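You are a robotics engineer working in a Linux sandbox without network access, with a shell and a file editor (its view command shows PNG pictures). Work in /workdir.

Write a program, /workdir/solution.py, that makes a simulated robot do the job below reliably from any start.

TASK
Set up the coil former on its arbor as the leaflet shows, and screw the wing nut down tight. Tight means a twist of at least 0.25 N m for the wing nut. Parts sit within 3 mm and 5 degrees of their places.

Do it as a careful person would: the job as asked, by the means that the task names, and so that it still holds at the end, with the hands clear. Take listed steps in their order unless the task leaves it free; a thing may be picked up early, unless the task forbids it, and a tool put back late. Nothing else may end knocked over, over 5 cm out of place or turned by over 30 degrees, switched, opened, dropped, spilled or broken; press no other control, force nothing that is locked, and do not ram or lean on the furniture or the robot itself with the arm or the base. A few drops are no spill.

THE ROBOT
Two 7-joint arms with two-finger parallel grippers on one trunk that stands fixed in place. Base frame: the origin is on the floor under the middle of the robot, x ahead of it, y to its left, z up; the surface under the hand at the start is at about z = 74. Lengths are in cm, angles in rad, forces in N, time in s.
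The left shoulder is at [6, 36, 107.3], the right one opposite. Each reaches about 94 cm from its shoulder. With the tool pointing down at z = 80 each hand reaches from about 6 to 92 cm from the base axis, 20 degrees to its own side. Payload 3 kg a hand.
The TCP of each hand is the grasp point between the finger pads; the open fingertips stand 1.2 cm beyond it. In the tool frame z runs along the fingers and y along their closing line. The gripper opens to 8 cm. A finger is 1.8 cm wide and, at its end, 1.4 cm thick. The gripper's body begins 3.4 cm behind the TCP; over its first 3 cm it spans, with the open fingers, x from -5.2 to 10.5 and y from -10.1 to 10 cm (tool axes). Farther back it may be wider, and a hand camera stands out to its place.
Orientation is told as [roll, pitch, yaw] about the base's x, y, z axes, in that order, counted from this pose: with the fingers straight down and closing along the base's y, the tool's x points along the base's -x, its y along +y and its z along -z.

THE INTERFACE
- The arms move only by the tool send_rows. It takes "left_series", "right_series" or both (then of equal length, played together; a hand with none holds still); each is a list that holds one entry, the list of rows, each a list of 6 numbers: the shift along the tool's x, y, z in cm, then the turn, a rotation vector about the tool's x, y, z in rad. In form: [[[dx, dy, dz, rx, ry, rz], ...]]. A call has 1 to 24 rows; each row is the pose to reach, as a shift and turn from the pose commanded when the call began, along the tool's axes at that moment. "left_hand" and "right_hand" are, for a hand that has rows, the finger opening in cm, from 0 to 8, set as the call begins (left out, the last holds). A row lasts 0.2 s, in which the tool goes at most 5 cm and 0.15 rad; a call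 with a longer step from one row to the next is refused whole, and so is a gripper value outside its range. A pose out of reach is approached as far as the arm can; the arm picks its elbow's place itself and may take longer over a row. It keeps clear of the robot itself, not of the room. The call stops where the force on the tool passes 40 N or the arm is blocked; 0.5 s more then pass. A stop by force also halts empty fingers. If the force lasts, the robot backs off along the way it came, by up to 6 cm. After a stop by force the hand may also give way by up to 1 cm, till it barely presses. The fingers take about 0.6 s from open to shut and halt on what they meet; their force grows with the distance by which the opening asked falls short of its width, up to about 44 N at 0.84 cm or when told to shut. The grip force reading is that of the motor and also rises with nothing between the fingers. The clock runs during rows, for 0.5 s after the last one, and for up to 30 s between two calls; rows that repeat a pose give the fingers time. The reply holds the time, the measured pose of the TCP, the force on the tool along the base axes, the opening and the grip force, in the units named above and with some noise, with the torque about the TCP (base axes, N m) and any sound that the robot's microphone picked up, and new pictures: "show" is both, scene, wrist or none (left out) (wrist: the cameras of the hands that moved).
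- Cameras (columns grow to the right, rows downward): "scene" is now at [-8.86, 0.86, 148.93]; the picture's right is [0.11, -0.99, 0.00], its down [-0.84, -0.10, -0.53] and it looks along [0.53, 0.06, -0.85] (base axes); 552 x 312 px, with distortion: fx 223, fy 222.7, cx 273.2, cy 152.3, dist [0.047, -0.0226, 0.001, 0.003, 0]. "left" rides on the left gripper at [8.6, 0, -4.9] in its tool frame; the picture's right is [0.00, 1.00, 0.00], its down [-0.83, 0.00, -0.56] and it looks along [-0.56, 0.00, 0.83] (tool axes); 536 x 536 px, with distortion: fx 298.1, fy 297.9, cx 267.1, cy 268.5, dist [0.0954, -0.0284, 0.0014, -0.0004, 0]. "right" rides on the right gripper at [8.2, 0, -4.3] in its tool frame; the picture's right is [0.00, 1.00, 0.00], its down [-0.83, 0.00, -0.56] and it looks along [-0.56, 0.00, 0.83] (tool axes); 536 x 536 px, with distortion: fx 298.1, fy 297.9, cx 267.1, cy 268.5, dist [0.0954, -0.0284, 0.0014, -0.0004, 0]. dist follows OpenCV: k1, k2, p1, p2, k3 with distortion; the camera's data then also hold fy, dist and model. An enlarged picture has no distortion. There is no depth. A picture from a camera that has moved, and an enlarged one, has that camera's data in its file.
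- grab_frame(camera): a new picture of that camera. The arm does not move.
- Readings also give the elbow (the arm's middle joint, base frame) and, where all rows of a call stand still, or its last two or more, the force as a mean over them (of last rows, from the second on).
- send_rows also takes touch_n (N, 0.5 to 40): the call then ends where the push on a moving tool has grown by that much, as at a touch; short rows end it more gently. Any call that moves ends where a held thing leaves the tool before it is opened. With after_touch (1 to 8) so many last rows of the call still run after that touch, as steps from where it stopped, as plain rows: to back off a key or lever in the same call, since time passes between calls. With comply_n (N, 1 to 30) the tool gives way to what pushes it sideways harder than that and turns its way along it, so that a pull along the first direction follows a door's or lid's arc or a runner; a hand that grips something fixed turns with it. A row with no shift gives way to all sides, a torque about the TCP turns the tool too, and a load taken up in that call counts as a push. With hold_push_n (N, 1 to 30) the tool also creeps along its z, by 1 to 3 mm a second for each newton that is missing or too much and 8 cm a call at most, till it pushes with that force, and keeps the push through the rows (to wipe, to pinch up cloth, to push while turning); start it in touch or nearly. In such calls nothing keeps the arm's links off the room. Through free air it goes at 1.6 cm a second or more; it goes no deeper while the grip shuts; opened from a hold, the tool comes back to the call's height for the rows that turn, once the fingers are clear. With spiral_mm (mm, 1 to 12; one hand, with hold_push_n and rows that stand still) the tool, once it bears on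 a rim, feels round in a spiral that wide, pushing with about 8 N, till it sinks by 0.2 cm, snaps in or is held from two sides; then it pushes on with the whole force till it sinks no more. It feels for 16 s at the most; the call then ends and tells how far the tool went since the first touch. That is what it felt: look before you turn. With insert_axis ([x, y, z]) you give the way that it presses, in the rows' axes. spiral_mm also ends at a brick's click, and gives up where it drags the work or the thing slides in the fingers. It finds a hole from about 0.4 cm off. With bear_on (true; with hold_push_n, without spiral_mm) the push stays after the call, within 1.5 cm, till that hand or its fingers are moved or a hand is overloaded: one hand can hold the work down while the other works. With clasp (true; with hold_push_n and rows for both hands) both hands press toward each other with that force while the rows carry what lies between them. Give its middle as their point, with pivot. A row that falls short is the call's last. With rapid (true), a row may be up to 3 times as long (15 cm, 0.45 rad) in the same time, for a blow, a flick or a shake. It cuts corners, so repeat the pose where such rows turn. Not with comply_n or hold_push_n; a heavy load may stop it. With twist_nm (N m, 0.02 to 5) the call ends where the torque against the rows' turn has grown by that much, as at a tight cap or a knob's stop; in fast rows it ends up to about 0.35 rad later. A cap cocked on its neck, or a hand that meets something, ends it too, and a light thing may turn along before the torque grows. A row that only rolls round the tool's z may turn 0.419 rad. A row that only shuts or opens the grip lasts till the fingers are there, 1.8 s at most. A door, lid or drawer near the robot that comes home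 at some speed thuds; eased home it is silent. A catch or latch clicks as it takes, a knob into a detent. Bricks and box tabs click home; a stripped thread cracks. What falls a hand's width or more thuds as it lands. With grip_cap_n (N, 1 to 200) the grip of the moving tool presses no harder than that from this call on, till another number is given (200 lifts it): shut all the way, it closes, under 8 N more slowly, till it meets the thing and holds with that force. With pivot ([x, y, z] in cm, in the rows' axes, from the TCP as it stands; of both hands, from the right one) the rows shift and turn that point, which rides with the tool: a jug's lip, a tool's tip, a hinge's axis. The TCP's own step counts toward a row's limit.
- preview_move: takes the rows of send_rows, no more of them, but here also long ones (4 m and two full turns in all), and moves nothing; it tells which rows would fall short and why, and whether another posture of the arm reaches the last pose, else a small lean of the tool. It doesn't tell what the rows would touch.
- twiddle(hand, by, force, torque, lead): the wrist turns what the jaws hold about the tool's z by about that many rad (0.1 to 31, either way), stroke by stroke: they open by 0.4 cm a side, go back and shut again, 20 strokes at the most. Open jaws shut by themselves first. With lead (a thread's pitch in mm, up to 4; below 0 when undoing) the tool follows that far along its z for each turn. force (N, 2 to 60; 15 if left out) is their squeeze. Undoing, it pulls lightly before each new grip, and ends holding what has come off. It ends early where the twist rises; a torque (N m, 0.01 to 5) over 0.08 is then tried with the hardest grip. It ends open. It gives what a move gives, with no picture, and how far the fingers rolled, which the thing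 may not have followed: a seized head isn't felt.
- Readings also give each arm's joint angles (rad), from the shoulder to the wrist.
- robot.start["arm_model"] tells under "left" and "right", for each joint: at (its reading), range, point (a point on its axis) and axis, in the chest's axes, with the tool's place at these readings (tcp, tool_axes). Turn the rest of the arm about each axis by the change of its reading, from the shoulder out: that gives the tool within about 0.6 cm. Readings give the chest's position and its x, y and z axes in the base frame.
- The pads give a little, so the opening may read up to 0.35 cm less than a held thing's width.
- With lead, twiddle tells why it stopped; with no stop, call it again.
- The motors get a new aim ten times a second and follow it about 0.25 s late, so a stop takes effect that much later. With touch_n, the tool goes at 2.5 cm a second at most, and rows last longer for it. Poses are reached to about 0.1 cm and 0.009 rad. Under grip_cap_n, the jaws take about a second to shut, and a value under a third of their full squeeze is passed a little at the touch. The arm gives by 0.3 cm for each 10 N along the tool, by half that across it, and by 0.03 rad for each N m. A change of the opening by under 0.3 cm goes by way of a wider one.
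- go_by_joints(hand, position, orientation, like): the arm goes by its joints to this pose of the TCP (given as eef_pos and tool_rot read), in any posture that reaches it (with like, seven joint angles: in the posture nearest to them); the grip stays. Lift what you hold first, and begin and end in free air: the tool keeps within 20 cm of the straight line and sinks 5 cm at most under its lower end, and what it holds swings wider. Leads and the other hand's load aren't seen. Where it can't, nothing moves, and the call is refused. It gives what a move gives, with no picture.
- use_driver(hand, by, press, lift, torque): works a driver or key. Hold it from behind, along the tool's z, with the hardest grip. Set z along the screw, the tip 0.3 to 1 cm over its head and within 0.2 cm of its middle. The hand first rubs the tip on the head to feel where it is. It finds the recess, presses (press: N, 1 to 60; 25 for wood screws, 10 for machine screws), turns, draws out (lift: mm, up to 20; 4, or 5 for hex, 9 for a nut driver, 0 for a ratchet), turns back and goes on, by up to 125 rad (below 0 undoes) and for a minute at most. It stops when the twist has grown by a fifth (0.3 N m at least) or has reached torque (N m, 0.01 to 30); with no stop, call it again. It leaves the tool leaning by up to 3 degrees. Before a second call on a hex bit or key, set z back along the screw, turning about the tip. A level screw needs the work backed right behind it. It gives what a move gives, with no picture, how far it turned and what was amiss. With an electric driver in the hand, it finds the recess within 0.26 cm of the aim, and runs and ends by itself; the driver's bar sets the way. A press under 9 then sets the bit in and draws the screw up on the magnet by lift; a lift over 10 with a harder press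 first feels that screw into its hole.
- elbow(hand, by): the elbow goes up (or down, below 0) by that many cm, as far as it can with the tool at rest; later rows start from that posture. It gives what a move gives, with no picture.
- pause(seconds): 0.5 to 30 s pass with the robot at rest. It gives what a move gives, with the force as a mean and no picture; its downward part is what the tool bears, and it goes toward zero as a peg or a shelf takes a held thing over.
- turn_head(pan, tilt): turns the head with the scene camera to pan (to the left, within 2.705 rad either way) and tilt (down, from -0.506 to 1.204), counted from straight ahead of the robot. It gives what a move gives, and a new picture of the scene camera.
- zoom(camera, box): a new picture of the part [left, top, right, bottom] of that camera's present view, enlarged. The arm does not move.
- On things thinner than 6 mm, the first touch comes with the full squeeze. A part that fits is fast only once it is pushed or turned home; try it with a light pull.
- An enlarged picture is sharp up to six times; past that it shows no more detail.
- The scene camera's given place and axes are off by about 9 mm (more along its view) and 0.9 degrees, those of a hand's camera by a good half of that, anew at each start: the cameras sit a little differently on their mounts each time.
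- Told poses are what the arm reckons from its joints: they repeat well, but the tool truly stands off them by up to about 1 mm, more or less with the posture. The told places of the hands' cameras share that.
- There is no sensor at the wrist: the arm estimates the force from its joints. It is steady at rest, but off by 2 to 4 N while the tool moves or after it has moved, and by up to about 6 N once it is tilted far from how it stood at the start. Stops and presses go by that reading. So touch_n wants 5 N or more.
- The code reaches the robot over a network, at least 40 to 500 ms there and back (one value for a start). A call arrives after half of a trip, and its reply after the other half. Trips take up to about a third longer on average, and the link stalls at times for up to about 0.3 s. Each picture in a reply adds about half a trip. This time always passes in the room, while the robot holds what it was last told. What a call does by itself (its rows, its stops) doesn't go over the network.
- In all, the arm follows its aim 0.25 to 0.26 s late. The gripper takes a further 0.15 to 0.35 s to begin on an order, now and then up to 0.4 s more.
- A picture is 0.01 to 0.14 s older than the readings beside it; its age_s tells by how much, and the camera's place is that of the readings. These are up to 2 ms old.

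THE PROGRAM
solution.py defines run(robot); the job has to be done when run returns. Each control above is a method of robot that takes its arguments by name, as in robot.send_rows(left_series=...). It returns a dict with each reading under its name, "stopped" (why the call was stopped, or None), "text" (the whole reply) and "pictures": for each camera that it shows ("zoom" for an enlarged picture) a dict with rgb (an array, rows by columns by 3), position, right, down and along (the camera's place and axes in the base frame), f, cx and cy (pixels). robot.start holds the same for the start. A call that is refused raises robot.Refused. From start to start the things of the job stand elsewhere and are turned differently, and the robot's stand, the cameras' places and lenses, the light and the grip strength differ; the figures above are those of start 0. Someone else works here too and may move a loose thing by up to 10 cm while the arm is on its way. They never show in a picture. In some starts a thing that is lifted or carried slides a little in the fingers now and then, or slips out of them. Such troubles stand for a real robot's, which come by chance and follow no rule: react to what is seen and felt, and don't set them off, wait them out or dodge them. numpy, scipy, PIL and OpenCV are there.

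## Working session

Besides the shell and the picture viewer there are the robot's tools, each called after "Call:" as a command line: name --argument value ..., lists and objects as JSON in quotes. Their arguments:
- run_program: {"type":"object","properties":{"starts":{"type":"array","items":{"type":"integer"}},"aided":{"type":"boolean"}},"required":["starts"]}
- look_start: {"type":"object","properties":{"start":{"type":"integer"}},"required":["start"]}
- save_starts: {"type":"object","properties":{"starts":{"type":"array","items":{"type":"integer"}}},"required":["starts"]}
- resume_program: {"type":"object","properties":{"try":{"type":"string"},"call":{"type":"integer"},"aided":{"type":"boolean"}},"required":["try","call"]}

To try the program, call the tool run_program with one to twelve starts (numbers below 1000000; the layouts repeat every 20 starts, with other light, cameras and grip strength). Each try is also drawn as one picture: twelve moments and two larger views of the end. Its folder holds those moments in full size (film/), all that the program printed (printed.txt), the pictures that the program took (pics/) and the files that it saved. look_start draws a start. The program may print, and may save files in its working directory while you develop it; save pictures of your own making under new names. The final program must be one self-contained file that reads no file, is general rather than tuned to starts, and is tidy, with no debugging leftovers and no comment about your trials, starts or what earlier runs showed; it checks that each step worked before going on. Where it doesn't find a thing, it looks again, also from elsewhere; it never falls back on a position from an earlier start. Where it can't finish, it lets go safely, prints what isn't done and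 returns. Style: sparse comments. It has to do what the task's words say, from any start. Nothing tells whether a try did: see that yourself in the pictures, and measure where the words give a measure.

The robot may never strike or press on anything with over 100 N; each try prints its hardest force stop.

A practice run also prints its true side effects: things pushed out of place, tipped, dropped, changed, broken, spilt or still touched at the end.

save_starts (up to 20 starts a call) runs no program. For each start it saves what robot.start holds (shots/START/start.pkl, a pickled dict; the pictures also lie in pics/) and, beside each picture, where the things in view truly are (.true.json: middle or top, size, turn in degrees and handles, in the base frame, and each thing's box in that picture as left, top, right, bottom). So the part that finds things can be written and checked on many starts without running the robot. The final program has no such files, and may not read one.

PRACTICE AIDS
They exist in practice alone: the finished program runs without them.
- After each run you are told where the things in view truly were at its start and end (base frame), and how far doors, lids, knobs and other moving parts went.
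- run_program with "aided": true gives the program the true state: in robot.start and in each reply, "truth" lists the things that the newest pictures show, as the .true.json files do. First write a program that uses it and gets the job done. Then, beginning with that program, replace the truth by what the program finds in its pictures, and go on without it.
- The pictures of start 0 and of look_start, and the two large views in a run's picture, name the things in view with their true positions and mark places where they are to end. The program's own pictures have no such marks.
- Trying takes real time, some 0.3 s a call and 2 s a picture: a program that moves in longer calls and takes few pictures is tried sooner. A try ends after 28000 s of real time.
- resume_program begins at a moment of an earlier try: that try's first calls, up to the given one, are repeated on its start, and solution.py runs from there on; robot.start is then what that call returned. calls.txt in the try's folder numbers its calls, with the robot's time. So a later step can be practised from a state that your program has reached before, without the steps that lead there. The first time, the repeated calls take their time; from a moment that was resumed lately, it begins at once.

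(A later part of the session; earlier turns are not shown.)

View /workdir/pics/t.png

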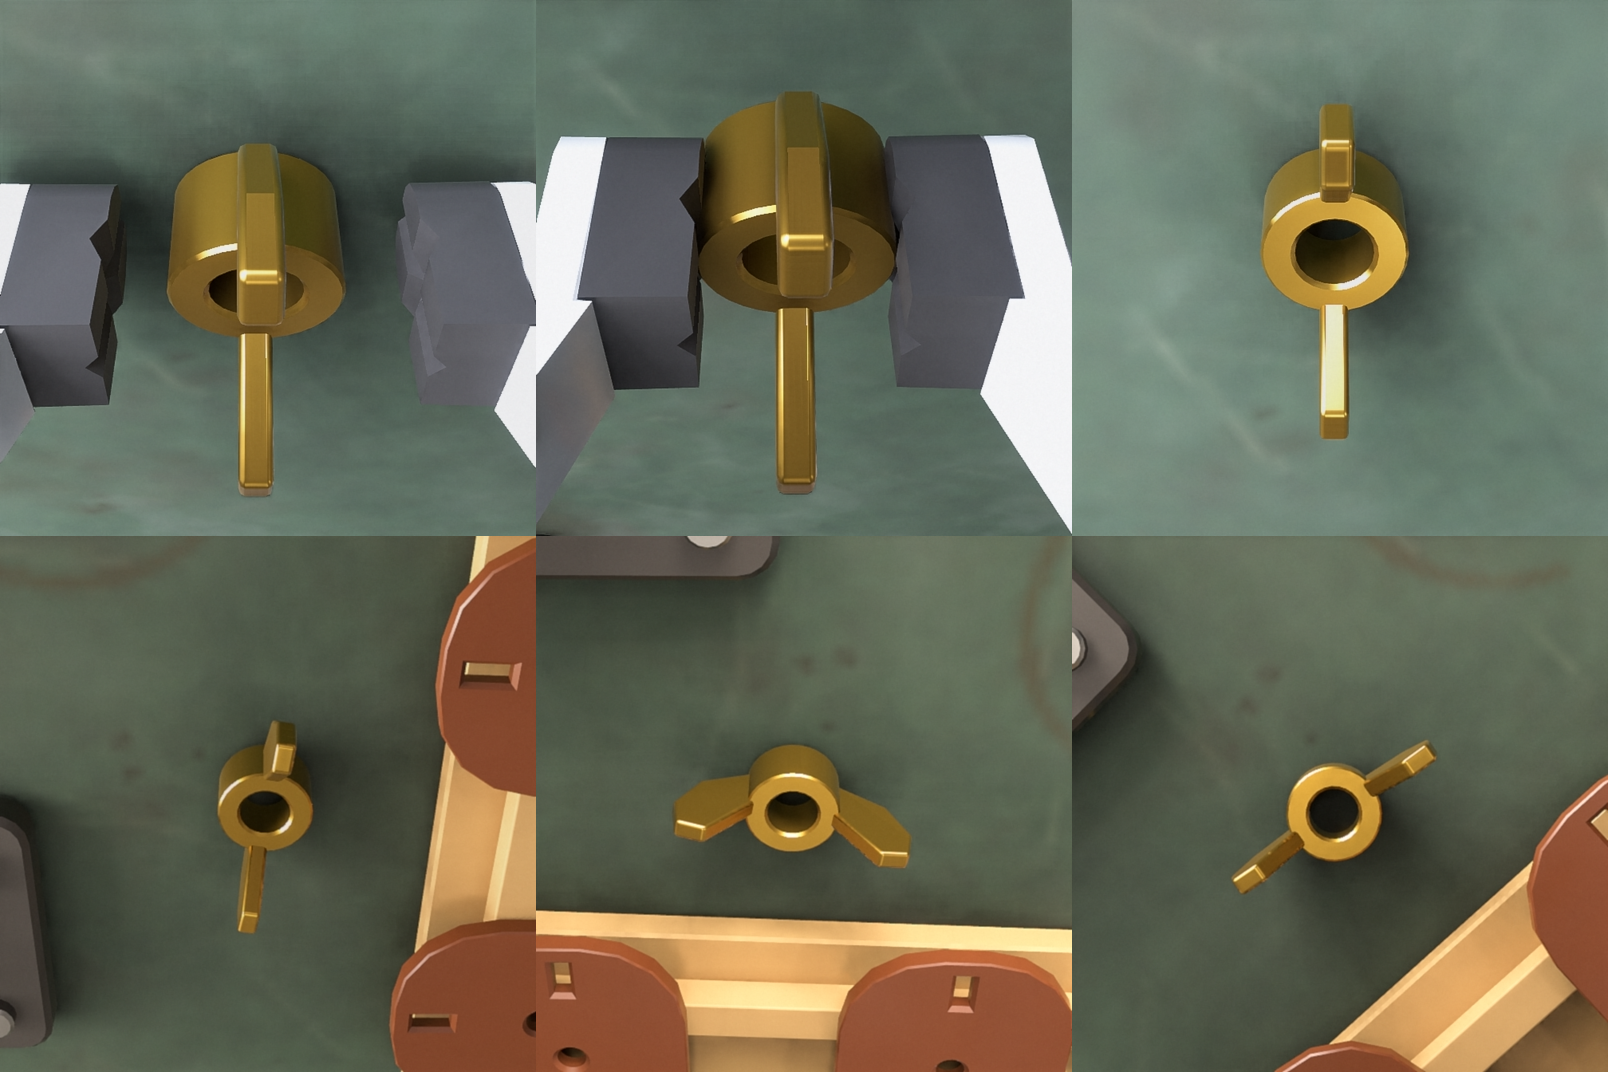

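```bash
cd /workdir && ls && cat mk.sh && cat src/a_shapes.py && cat src/b_vision.py
```

```text
dev
mk.sh
pics
runs
shots
solution.py
src
start0
#!/bin/bash
cd /workdir
cat src/[a-e]_*.py > dev/lib.py
if [ "$1" = final ]; then cp dev/lib.py solution.py; else cat dev/lib.py dev/hook.py $1 > solution.py; fi
python3 -c "import ast;ast.parse(open('solution.py').read())"
"""Builds the coil former on its arbor and screws the wing nut down. Lengths in cm, angles in rad."""
import itertools

import cv2
import numpy as np

BENCH = 74.0
UP = np.array([0.0, 0.0, 1.0])
DOWN = np.diag([-1.0, 1.0, -1.0])


# ---------------------------------------------------------------- geometry

def spin(*vector):
    return cv2.Rodrigues(np.array(vector, float))[0]


def spin_of(R):
    return cv2.Rodrigues(np.ascontiguousarray(R))[0].ravel()


def frame(place=(0, 0, 0), R=np.eye(3)):
    T = np.eye(4)
    T[:3, :3], T[:3, 3] = R, place
    return T


def level(x, y, z, yaw):
    return frame((x, y, z), spin(0, 0, yaw))


def shifted(T, *by):
    return frame(T[:3, 3] + by, T[:3, :3])


def inv(T):
    return frame(-T[:3, :3].T @ T[:3, 3], T[:3, :3].T)


def put(T, points):
    return points @ T[:3, :3].T + T[:3, 3]


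def unit(v):
    return v / np.maximum(np.linalg.norm(v, axis=-1, keepdims=True), 1e-9)


def yaw_of(T):
    return np.arctan2(T[1, 0], T[0, 0])


def tilt_of(T):
    return np.arccos(np.clip(T[2, 2], -1, 1))


def apart(A, B):
    return np.linalg.norm(A[:2, 3] - B[:2, 3])


def wrap(angle, period=2 * np.pi):
    return (angle + period / 2) % period - period / 2


def along(corners, step):
    """Points and tangents along a closed polygon."""
    ends = np.roll(corners, -1, axis=0)
    points, tangents = [], []
    for a, b in zip(corners, ends):
        length = np.linalg.norm(b - a)
        if length > 1e-3:
            n = max(1, round(length / step))
            points.append(a + np.outer((np.arange(n) + 0.5) / n, b - a))
            tangents.append(np.tile((b - a) / length, (n, 1)))
    return np.vstack(points), np.vstack(tangents)


class Prism:
    """An upright prism over a rounded rectangle, with chamfered ends."""

    def __init__(self, length, width, radius, bottom, top, chamfer=0.0, x=0.0, y=0.0, facets=8):
        self.middle = np.array([x, y])
        self.core = np.array([length, width]) / 2 - radius
        self.radius, self.bottom, self.top = radius, bottom, top
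        self.chamfer, self.facets = chamfer, facets

    def aside(self, P):
        x = np.abs(P[..., 0] - self.middle[0]) - self.core[0]
        y = np.abs(P[..., 1] - self.middle[1]) - self.core[1]
        return np.hypot(np.maximum(x, 0), np.maximum(y, 0)) + np.minimum(np.maximum(x, y), 0) - self.radius

    def distance(self, P):
        side = self.aside(P)
        end = np.maximum(self.bottom - P[..., 2], P[..., 2] - self.top)
        plain = np.hypot(np.maximum(side, 0), np.maximum(end, 0)) + np.minimum(np.maximum(side, end), 0)
        return np.maximum(plain, (side + end + self.chamfer) * 0.707)

    def ring(self, z, grown=0.0, step=0.22):
        corners = []
        for k, signs in enumerate([(1, 1), (-1, 1), (-1, -1), (1, -1)]):
            a = (k + np.linspace(0, 1, self.facets + 1)) * np.pi / 2
            corners.append(self.middle + self.core * signs + (self.radius + grown) * np.c_[np.cos(a), np.sin(a)])
        corners = np.vstack(corners)
        return along(np.c_[corners, np.full(len(corners), z)], step)

    def rims(self, sign):
        c = self.chamfer
        return [self.ring(self.top, -sign * c), self.ring(self.top - c),
                self.ring(self.bottom + c), self.ring(self.bottom, -sign * c)]

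    def flanks(self, eye):
        """The two upright lines along which the eye grazes the side."""
        heights = np.arange(self.bottom + 0.2, self.top - 0.15, 0.2)
        P = self.ring(0)[0][:, :2]
        ahead, rays = unit(self.middle - eye[:2]), unit(P - eye[:2])
        off = ahead[0] * rays[:, 1] - ahead[1] * rays[:, 0]
        return [(np.c_[np.tile(P[k], (len(heights), 1)), heights], np.tile(UP, (len(heights), 1)))
                for k in (off.argmin(), off.argmax())]

    def cloud(self, step):
        heights = np.linspace(self.bottom, self.top, 2 + int((self.top - self.bottom) / step))
        rim = self.ring(0, step=step)[0]
        rim = rim[::max(1, int(len(rim) * step / (8 * self.core.sum() + 13 * self.radius) * 2))]
        lid = np.array([[x, y, self.top] for x in np.arange(-self.core[0], self.core[0] + 0.01, 2 * step)
                        for y in np.arange(-self.core[1], self.core[1] + 0.01, 2 * step)])
        return np.vstack([rim + z * UP for z in heights] + [lid + np.r_[self.middle, 0]])


def disc(diameter, bottom, top, chamfer=0.0, x=0.0, y=0.0):
    return Prism(diameter, diameter, diameter / 2, bottom, top, chamfer, x, y, 8 if diameter > 1.5 else 5)


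def box(x0, x1, y0, y1, z0, z1, radius=0.0):
    return Prism(x1 - x0, y1 - y0, radius, z0, z1, 0.0, (x0 + x1) / 2, (y0 + y1) / 2, 2)


class Wing:
    """One flat wing of the nut."""
    HALF = 0.18

    def __init__(self, sign):
        self.sign = sign
        self.corners = np.array([[0.9, 0.17], [2.0, 0.75], [2.5, 1.7], [2.4, 2.4], [1.85, 2.4], [0.9, 1.25]])

    def distance(self, P):
        sides = unit(np.roll(self.corners, -1, axis=0) - self.corners)
        gaps = [(self.sign * P[..., 0] - x) * dz - (P[..., 2] - z) * dx
                for (x, z), (dx, dz) in zip(self.corners, sides)]
        return np.maximum(np.max(gaps, axis=0), np.abs(P[..., 1]) - self.HALF)

    def rims(self, sign=1, step=0.12):
        x, z = self.corners.T
        return [along(np.c_[self.sign * x, np.full(6, y), z], step) for y in (-self.HALF, self.HALF)]

    def flanks(self, eye):
        return []

    def cloud(self, step):
        return np.vstack([points for points, _ in self.rims(step=step)])


class Shape:
    """Solids less holes. The origin is in the middle of the underside, x along the length."""

    def __init__(self, name, solids, holes=(), tint=None):
        self.name, self.solids, self.holes, self.tint = name, solids, holes, tint
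        self.body = solids[0]
        self.length, self.width = 2 * (self.body.core + self.body.radius)
        self.height = self.body.top
        if tint is not None:
            self.rims = [r for s in solids for r in s.rims(1)] + [r for h in holes for r in h.rims(-1)]
            self.cloud = np.vstack([s.cloud(0.6) for s in solids])

    def distance(self, P):
        return np.min([s.distance(P) for s in self.solids], axis=0)

    def hides(self, P, eye):
        steps = np.r_[0.06, 0.12, np.arange(0.25, 12, 0.3)]
        rays = P[:, None] + unit(eye - P)[:, None] * steps[:, None]
        depth = self.distance(rays)
        for hole in self.holes:
            side = hole.aside(rays)
            end = np.minimum(hole.top - rays[..., 2], rays[..., 2] - hole.bottom)
            depth = np.maximum(depth, np.maximum(-side, (hole.chamfer - side - end) * 0.707))
        return (depth < -0.015).any(axis=1)

    def edges(self, eye):
        """Points and tangents of the edges that an eye (in this shape's frame) sees."""
        lines = self.rims + [line for s in self.solids for line in s.flanks(eye)]
        P, T = (np.vstack(part) for part in zip(*lines))
        seen = ~self.hides(P, eye)
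        return P[seen], T[seen]


def bores(height):
    return [disc(1.06, 0, height, 0.1), disc(0.68, 0, height, 0.1, 2.1), disc(0.68, 0, height, 0.1, -2.1)]


# A tint is log(green / red), log(green / blue) less the bench's, and how far each strays.
GREY, WOOD = (-0.15, -0.12, 0.07, 0.08), (-0.32, 0.22, 0.13, 0.14)
BROWN, BRASS = (-0.62, 0.15, 0.19, 0.25), (-0.28, 0.65, 0.2, 0.4)

FLANGE, PIN_TOP, THREAD_TOP, STUD_TOP = 4.2, 8.9, 10.8, 11.08
THREAD_PITCH = 0.15
REST_TOP = 1.7
LEAFLET_LEAN, LEAFLET_TOP = 0.52, 26.5

ARBOR = Shape("arbor", [
    Prism(13, 7, 0.85, 0, 1.07, 0.14, facets=4), disc(3, 1.07, 3.5),
    Prism(6.4, 3, 1.35, 3.5, FLANGE, 0.04, facets=4),
    disc(0.98, FLANGE, THREAD_TOP), disc(0.79, THREAD_TOP, STUD_TOP),
    *[disc(0.6, FLANGE - 0.2, PIN_TOP, 0.12, x) for x in (-2.1, 2.1)],
    *[disc(1.0, 0.95, 1.47, 0.08, x, y) for x in (-5.2, 5.2) for y in (-2.2, 2.2)]], tint=GREY)
CHEEK = Shape("cheek", [Prism(11, 5.4, 2.2, 0, 0.5, 0.05, facets=4)],
              bores(0.5) + [Prism(0.9, 0.38, 0.0, 0, 0.5, 0.1, x, facets=1) for x in (-4.65, 4.65)], BROWN)
LARGE = Shape("large block", [Prism(8.8, 3.8, 1.9, 0, 1.6, 0.06, facets=6)], bores(1.6), WOOD)
SMALL = Shape("small block", [Prism(6.6, 2.8, 1.4, 0, 1.6, 0.06, facets=6)], bores(1.6), WOOD)
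COLLAR = Shape("collar", [disc(3.8, 0, 1.0, 0.08)], [disc(1.06, 0, 1.0, 0.1)], GREY)
NUT = Shape("wing nut", [disc(2.0, 0, 1.2, 0.05), Wing(1), Wing(-1)], [disc(1.04, 0, 1.2, 0.07)], BRASS)
REST = Shape("rest of one cheek", [box(-4.8, 4.8, -4.4, 4.4, 0, 0.7), box(-3.35, -2.35, -4.4, 4.4, 0.7, REST_TOP),
                                   box(2.35, 3.35, -4.4, 4.4, 0.7, REST_TOP)], tint=WOOD)

LEAFLET_ORDER = [CHEEK, LARGE, CHEEK, SMALL, CHEEK, COLLAR, NUT]
SEATS = FLANGE + np.cumsum([0] + [part.height for part in LEAFLET_ORDER[:-1]])


# ---------------------------------------------------------------- vision

class View:
    """A picture with its camera. `fix` is the camera's shift and turn on its mount, in its own axes."""

    def __init__(self, picture, fix=np.zeros(6), blinds=()):
        self.picture, self.blinds = picture, list(blinds)
        self.image = cv2.GaussianBlur(picture["rgb"].astype(np.float32), (0, 0), 0.7)
        self.size = np.array(self.image.shape[1::-1])
        steps = np.linalg.norm(self.image[::3, 1:] - self.image[::3, :-1], axis=2)
        self.faint = max(4.0, 3.0 * np.percentile(steps, 40))
        axes = np.array([picture["right"], picture["down"], picture["along"]]).T
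        u, _, v = np.linalg.svd(axes)
        self.told = frame(picture["position"], u @ v)
        self.fields = {}
        self.mount(fix)

    def mount(self, fix):
        self.pose = self.told @ frame(fix[:3], spin(*fix[3:]))
        self.eye = self.pose[:3, 3]

    def project(self, P):
        p = self.picture
        q = (P - self.eye) @ self.pose[:3, :3]
        depth = np.maximum(q[..., 2], 0.5)
        x, y = q[..., 0] / depth, q[..., 1] / depth
        if p.get("dist") is not None:
            k1, k2, p1, p2, k3 = p["dist"]
            r = np.minimum(x * x + y * y, 2.2)
            gain = 1 + r * (k1 + r * (k2 + r * k3))
            x, y = x * gain + 2 * p1 * x * y + p2 * (r + 2 * x * x), y * gain + p1 * (r + 2 * y * y) + 2 * p2 * x * y
        return np.stack([p["f"] * x + p["cx"], p.get("fy", p["f"]) * y + p["cy"]], axis=-1)

    def holds(self, pixels, margin=3):
        return ((pixels > margin) & (pixels < self.size - 1 - margin)).all(axis=-1)

    def colours(self, pixels):
        pixels = np.clip(pixels, -9, 9999).astype(np.float32)
        return cv2.remap(self.image, pixels[..., 0], pixels[..., 1], cv2.INTER_LINEAR, borderMode=cv2.BORDER_REPLICATE)

    def scale(self, point):
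        return self.picture["f"] / max(1.0, (point - self.eye) @ self.pose[:3, 2])

    def edges(self, shape, T):
        """The shape's edges that show in this picture, and their share of all that face the camera."""
        P, tangents = shape.edges(put(inv(T), self.eye))
        world = put(T, P)
        seen = self.holds(self.project(world))
        for other, S in self.blinds:
            seen &= ~other.hides(put(inv(S), world), put(inv(S), self.eye))
        return P[seen], tangents[seen], seen.mean() if len(seen) else 0.0

    def across(self, P, tangents):
        pixels = self.project(P)
        ways = unit(self.project(P + 0.01 * tangents) - pixels)
        return pixels, ways, ways[:, ::-1] * (-1, 1)

    def match(self, P, tangents, reach):
        """For each point the nearest edge across its line: pixel, normal, strength."""
        pixels, ways, normals = self.across(P, tangents)
        span = np.ceil(2.2 * reach + 2)
        offsets = np.arange(-span, span + 0.1, 0.5)
        lines = pixels[:, None] + offsets[:, None] * normals[:, None]
        profile = sum(self.colours(lines + k * ways[:, None]) for k in (-1.5, 0, 1.5)) / 3
        slope = np.linalg.norm(profile[:, 2:] - profile[:, :-2], axis=2)
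        offsets = offsets[1:-1]
        strength = slope ** 2 / (slope ** 2 + self.faint ** 2)
        strength[:, 1:-1] *= (slope[:, 1:-1] >= slope[:, 2:]) & (slope[:, 1:-1] > slope[:, :-2])
        strength[:, [0, -1]] = 0
        rows = np.arange(len(P))
        best = np.clip((strength * np.exp(-0.5 * (offsets / reach) ** 2)).argmax(axis=1), 1, len(offsets) - 2)
        a, b, c = (slope[rows, best + k] for k in (-1, 0, 1))
        offset = offsets[best] + np.clip(0.25 * (a - c) / np.minimum(a - 2 * b + c, -1e-6), -0.5, 0.5)
        return pixels + offset[:, None] * normals, normals, strength[rows, best]

    def support(self, P, tangents):
        """How well the picture bears these edges out, from 0 to 1."""
        if len(P) < 12:
            return 0.0
        slack = max(0.8, 0.03 * self.scale(P.mean(axis=0)))
        targets, _, strength = self.match(P, tangents, slack)
        miss = np.linalg.norm(targets - self.project(P), axis=1)
        return float(np.mean(strength * np.exp(-0.5 * (miss / slack) ** 2)))

    def field(self, blur):
        blur = round(blur * 2) / 2
        if blur not in self.fields:
            self.fields[blur] = edge_field(self.image, self.faint, blur)
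        return self.fields[blur]


def edge_field(image, faint, blur):
    """Edge directions with the angle doubled, so that clutter cancels out."""
    gx, gy = (cv2.Sobel(image, cv2.CV_32F, dx, 1 - dx, scale=0.125) for dx in (1, 0))
    xx, yy, xy = (gx * gx).sum(axis=2), (gy * gy).sum(axis=2), (gx * gy).sum(axis=2)
    field = np.dstack([xx - yy, 2 * xy]) / (xx + yy + np.float32(faint) ** 2)[..., None]
    return cv2.GaussianBlur(field, (0, 0), blur)


def doubled(normals):
    return np.c_[normals[:, 0] ** 2 - normals[:, 1] ** 2, 2 * normals[:, 0] * normals[:, 1]]


def tints(colours):
    logs = np.log(colours + 4)
    return logs[..., 1:2] - logs[..., ::2]


def likeness(tint, kind):
    return np.exp(-0.5 * (((tint - kind[:2]) / kind[2:]) ** 2).sum(axis=-1))


def bench_tint(view):
    tint = tints(view.image[::4, ::4]).reshape(-1, 2)
    green = (tint.sum(axis=1) > 0.17) & (tint.min(axis=1) > -0.03) & (view.image[::4, ::4, 1].ravel() > 45)
    return np.median(tint[green], axis=0) if green.sum() > 200 else np.array([0.12, 0.16])


def bench_likeness(tint):
    return np.clip((tint[..., 0] + 0.13) / 0.07, 0, 1) * np.clip((tint[..., 1] + 0.2) / 0.08, 0, 1)


def slide(view, shape, T, reach):
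    """Shifts a pose across the line of sight to where its edges fit the picture best."""
    P, tangents, _ = view.edges(shape, T)
    if len(P) < 12:
        return T, 0.0
    pixels, _, normals = view.across(put(T, P[::2]), tangents[::2] @ T[:3, :3].T)
    scale = view.scale(T[:3, 3])
    step = max(1.0, reach * scale / 22)
    shifts = np.stack(np.meshgrid(*[np.arange(-reach * scale, reach * scale + 0.1, step)] * 2), -1).reshape(-1, 2)
    spots = (pixels[None] + shifts[:, None]).astype(np.float32)
    found = cv2.remap(view.field(max(1.0, step)), spots[..., 0], spots[..., 1], cv2.INTER_LINEAR)
    scores = (found * doubled(normals)).sum(axis=2).mean(axis=1)
    return shifted(T, *(view.pose[:3, :2] @ shifts[scores.argmax()] / scale)), scores.max()


def settle(residuals, x, leeway, reach):
    """Robust Gauss-Newton steps. `residuals(x)` gives pixels and weights; x is held near 0 by `leeway`."""
    for _ in range(2):
        r, weights = residuals(x)
        J = np.array([(residuals(x + 1e-4 * e)[0] - r) / 1e-4 for e in np.eye(len(x))]).T
        w = 0.1 * weights / (1 + (r / (0.7 * reach)) ** 2) ** 2
        x = x - np.linalg.solve(J.T @ (J * w[:, None]) + np.diag(leeway ** -2.0), J.T @ (w * r) + x / leeway ** 2)
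    return x


def moved(T, x):
    return frame(T[:3, 3] + T[:3, :3] @ x[:3], T[:3, :3] @ spin(*x[3:6]))


def fit(views, shape, T, leeway, start=None, reach=0.25):
    """Fits a pose near T (`leeway` along and about its own axes) to the edges; gives it and its support."""
    leeway = np.maximum(leeway, 1e-4)
    offset = np.eye(4) if start is None else inv(T) @ start
    x = np.r_[offset[:3, 3], spin_of(offset[:3, :3])]
    for k, share in enumerate((1, 0.7, 0.45, 0.3, 0.2, 0.14, 0.1)):
        now = moved(T, x)
        if k in (0, 3):
            seen = [(view, *view.edges(shape, now)[:2]) for view in views]
            seen = [entry for entry in seen if len(entry[1]) >= 12]
        if not seen:
            return T, 0.0
        pixels = max(0.9, max(0.03, reach * share) * views[0].scale(now[:3, 3]))
        matches = [view.match(put(now, P), tangents @ now[:3, :3].T, pixels) for view, P, tangents in seen]

        def residuals(x):
            S = moved(T, x)
            return (np.concatenate([((view.project(put(S, P)) - m[0]) * m[1]).sum(axis=1)
                                    for (view, P, _), m in zip(seen, matches)]),
                    np.concatenate([m[2] for m in matches]))

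        x = settle(residuals, x, leeway, pixels)
    now = moved(T, x)
    return now, float(np.mean([view.support(put(now, P), t @ now[:3, :3].T) for view, P, t in seen]))


def lying(view, shape, guesses, reach):
    """The level pose near one of the guesses, and at its height, that fits the picture best; with its support."""
    def onto_level(guess):
        T, score = slide(view, shape, guess, reach)
        ray = T[:3, 3] - view.eye
        return shifted(T, *(ray * (guess[2, 3] - T[2, 3]) / ray[2])), score

    leeway = np.array([1, 1, 0.03, 0, 0, 0 if shape is COLLAR else 0.3])
    ranked = sorted(map(onto_level, guesses), key=lambda found: -found[1])
    return max((fit([view], shape, T, leeway) for T, _ in ranked[:2]), key=lambda found: found[1])


def sighting(view, arbor):
    """The arbor's pose by one picture from a camera whose place is known only roughly; with its support."""
    ray = unit(arbor[:3, 3] - view.eye)
    start, _ = max((slide(view, ARBOR, shifted(arbor, *(depth * ray)), 2.0) for depth in (-1.2, -0.6, 0, 0.6, 1.2)),
                   key=lambda found: found[1])
    return fit([view], ARBOR, arbor, np.array([2, 2, 2, 0.02, 0.02, 0.2]), start)


def calibrate(views, sightings, arbor):
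    """Fits the arbor's pose and the camera's place on its mount to pictures from several sides."""
    def unpack(x):
        for view in views:
            view.mount(x[:6])
        return frame(arbor[:3, 3] + x[6:9], spin(0, 0, x[9]) @ arbor[:3, :3])

    def residuals(x):
        S = unpack(x)
        return (np.concatenate([((view.project(put(S, P)) - m[0]) * m[1]).sum(axis=1)
                                for view, (P, _), m in zip(views, edges, matches)]),
                np.concatenate([m[2] for m in matches]))

    x = np.zeros(10)
    leeway = np.array([0.7, 0.7, 0.9, 0.012, 0.012, 0.012, 3, 3, 0.3, 0.3])
    edges = [view.edges(ARBOR, T)[:2] for view, T in zip(views, sightings)]
    for reaches in ((200, 20, 6, 3), (3, 2), (2, 1.5)):
        matches = [view.match(put(T, P), t @ T[:3, :3].T, reaches[-1])
                   for view, (P, t), T in zip(views, edges, sightings)]
        for reach in reaches:
            x = settle(residuals, x, leeway, reach)
        S = unpack(x)
        sightings = [S] * len(views)
    return S, x[:6], float(np.mean([view.support(put(S, P), t @ S[:3, :3].T) for view, (P, t) in zip(views, edges)]))


def from_above(view, middle, span, height, cell):
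    """The picture laid flat on a level plane: rows along y, columns along x."""
    steps = np.arange(-span, span + cell / 2, cell)
    X, Y = np.meshgrid(middle[0] + steps, middle[1] + steps)
    P = np.dstack([X, Y, np.full_like(X, height)])
    pixels = view.project(P)
    shown = view.holds(pixels) & ((P - view.eye) @ view.pose[:3, 2] > 1)
    return view.colours(pixels), shown, P


def proposals(view, shape, middle, span, height, bench, count, cell=0.16):
    """Level poses where the picture is most like the shape's top face at this height, by outline and tint."""
    image, shown, P = from_above(view, middle, span + 7, height + shape.height, cell)
    tint = tints(image) - bench
    layers = np.dstack([edge_field(image, 1.3 * view.faint, 1.0), likeness(tint, shape.tint), bench_likeness(tint)])
    layers = (layers * shown[..., None]).astype(np.float32)
    half = int((shape.length / 2 + 1.5) / cell)
    grid = np.dstack(np.meshgrid(*[np.arange(-half, half + 1) * cell] * 2) + (np.zeros((2 * half + 1,) * 2),))
    rims = [shape.body.ring(0, step=0.1)] + [hole.ring(0, 0.06, 0.1) for hole in shape.holes]
    rims += [s.ring(0) for s in shape.solids[-4:]] if shape is ARBOR else []
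    points, tangents = (np.vstack(part) for part in zip(*rims))
    yaws = np.arange(0, np.pi, np.pi / (1 if shape in (COLLAR, NUT) else 30))
    best = np.full(shown.shape, -1.0, np.float32)
    which = np.zeros(shown.shape)
    for yaw in yaws:
        R = spin(0, 0, yaw)
        template = np.zeros((*grid.shape[:2], 4), np.float32)
        columns, rows = (np.round(points @ R.T / cell).astype(int)[:, :2] + half).T
        np.add.at(template[..., :2], (rows, columns), -doubled(tangents @ R.T) / len(points))
        side = shape.body.aside(grid @ R)
        face = (side < -0.1) & np.all([hole.aside(grid @ R) > 0.1 for hole in shape.holes], axis=0)
        around = (side > 0.4) & (side < 1.2)
        template[..., 2] = 0.4 * face / face.sum() - 0.3 * around / around.sum()
        template[..., 3] = (0.0 if shape is CHEEK else 0.2) * around / around.sum() - 0.2 * face / face.sum()
        score = np.pad(cv2.matchTemplate(layers, template, cv2.TM_CCORR), half, constant_values=-1)
        which[score > best] = yaw
        best = np.maximum(best, score)
    best[~shown | (np.abs(P[..., :2] - middle[:2]).max(axis=2) > span)] = -1
    found = []
    while len(found) < count and best.max() > 0.3:
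        k = np.unravel_index(best.argmax(), best.shape)
        found.append((level(*P[k][:2], height, which[k]), float(best[k])))
        best[np.linalg.norm(P[..., :2] - P[k][:2], axis=2) < 0.7 * shape.width] = -1
    return found


def leaflet_foot(view, arbor, bench):
    """The line where the bench meets the bright leaflet behind the arbor; its y points into the leaflet."""
    X, Y = np.meshgrid(np.arange(-16, 16.1, 0.5), np.arange(6, 22, 0.1))
    found = []
    for turn in np.arange(-0.16, 0.161, 0.01):
        T = arbor @ level(0, 0, 0, turn)
        pixels = view.project(put(T, np.dstack([X, Y, 0 * X])))
        colours, shown = view.colours(pixels), view.holds(pixels)
        bright = np.log(colours.sum(axis=2) + 12)
        green = np.linalg.norm(tints(colours) - bench, axis=2) < 0.1
        steps = (np.clip((bright[6:] - bright[:-6]) / 0.4, 0, 1) * green[:-6] * shown[6:] * shown[:-6]).mean(axis=1)
        found.append((steps.max(), T @ level(0, Y[steps.argmax() + 1, 0], 0, 0)))
    score, foot = max(found, key=lambda entry: entry[0])
    return foot if score > 0.4 else None
```

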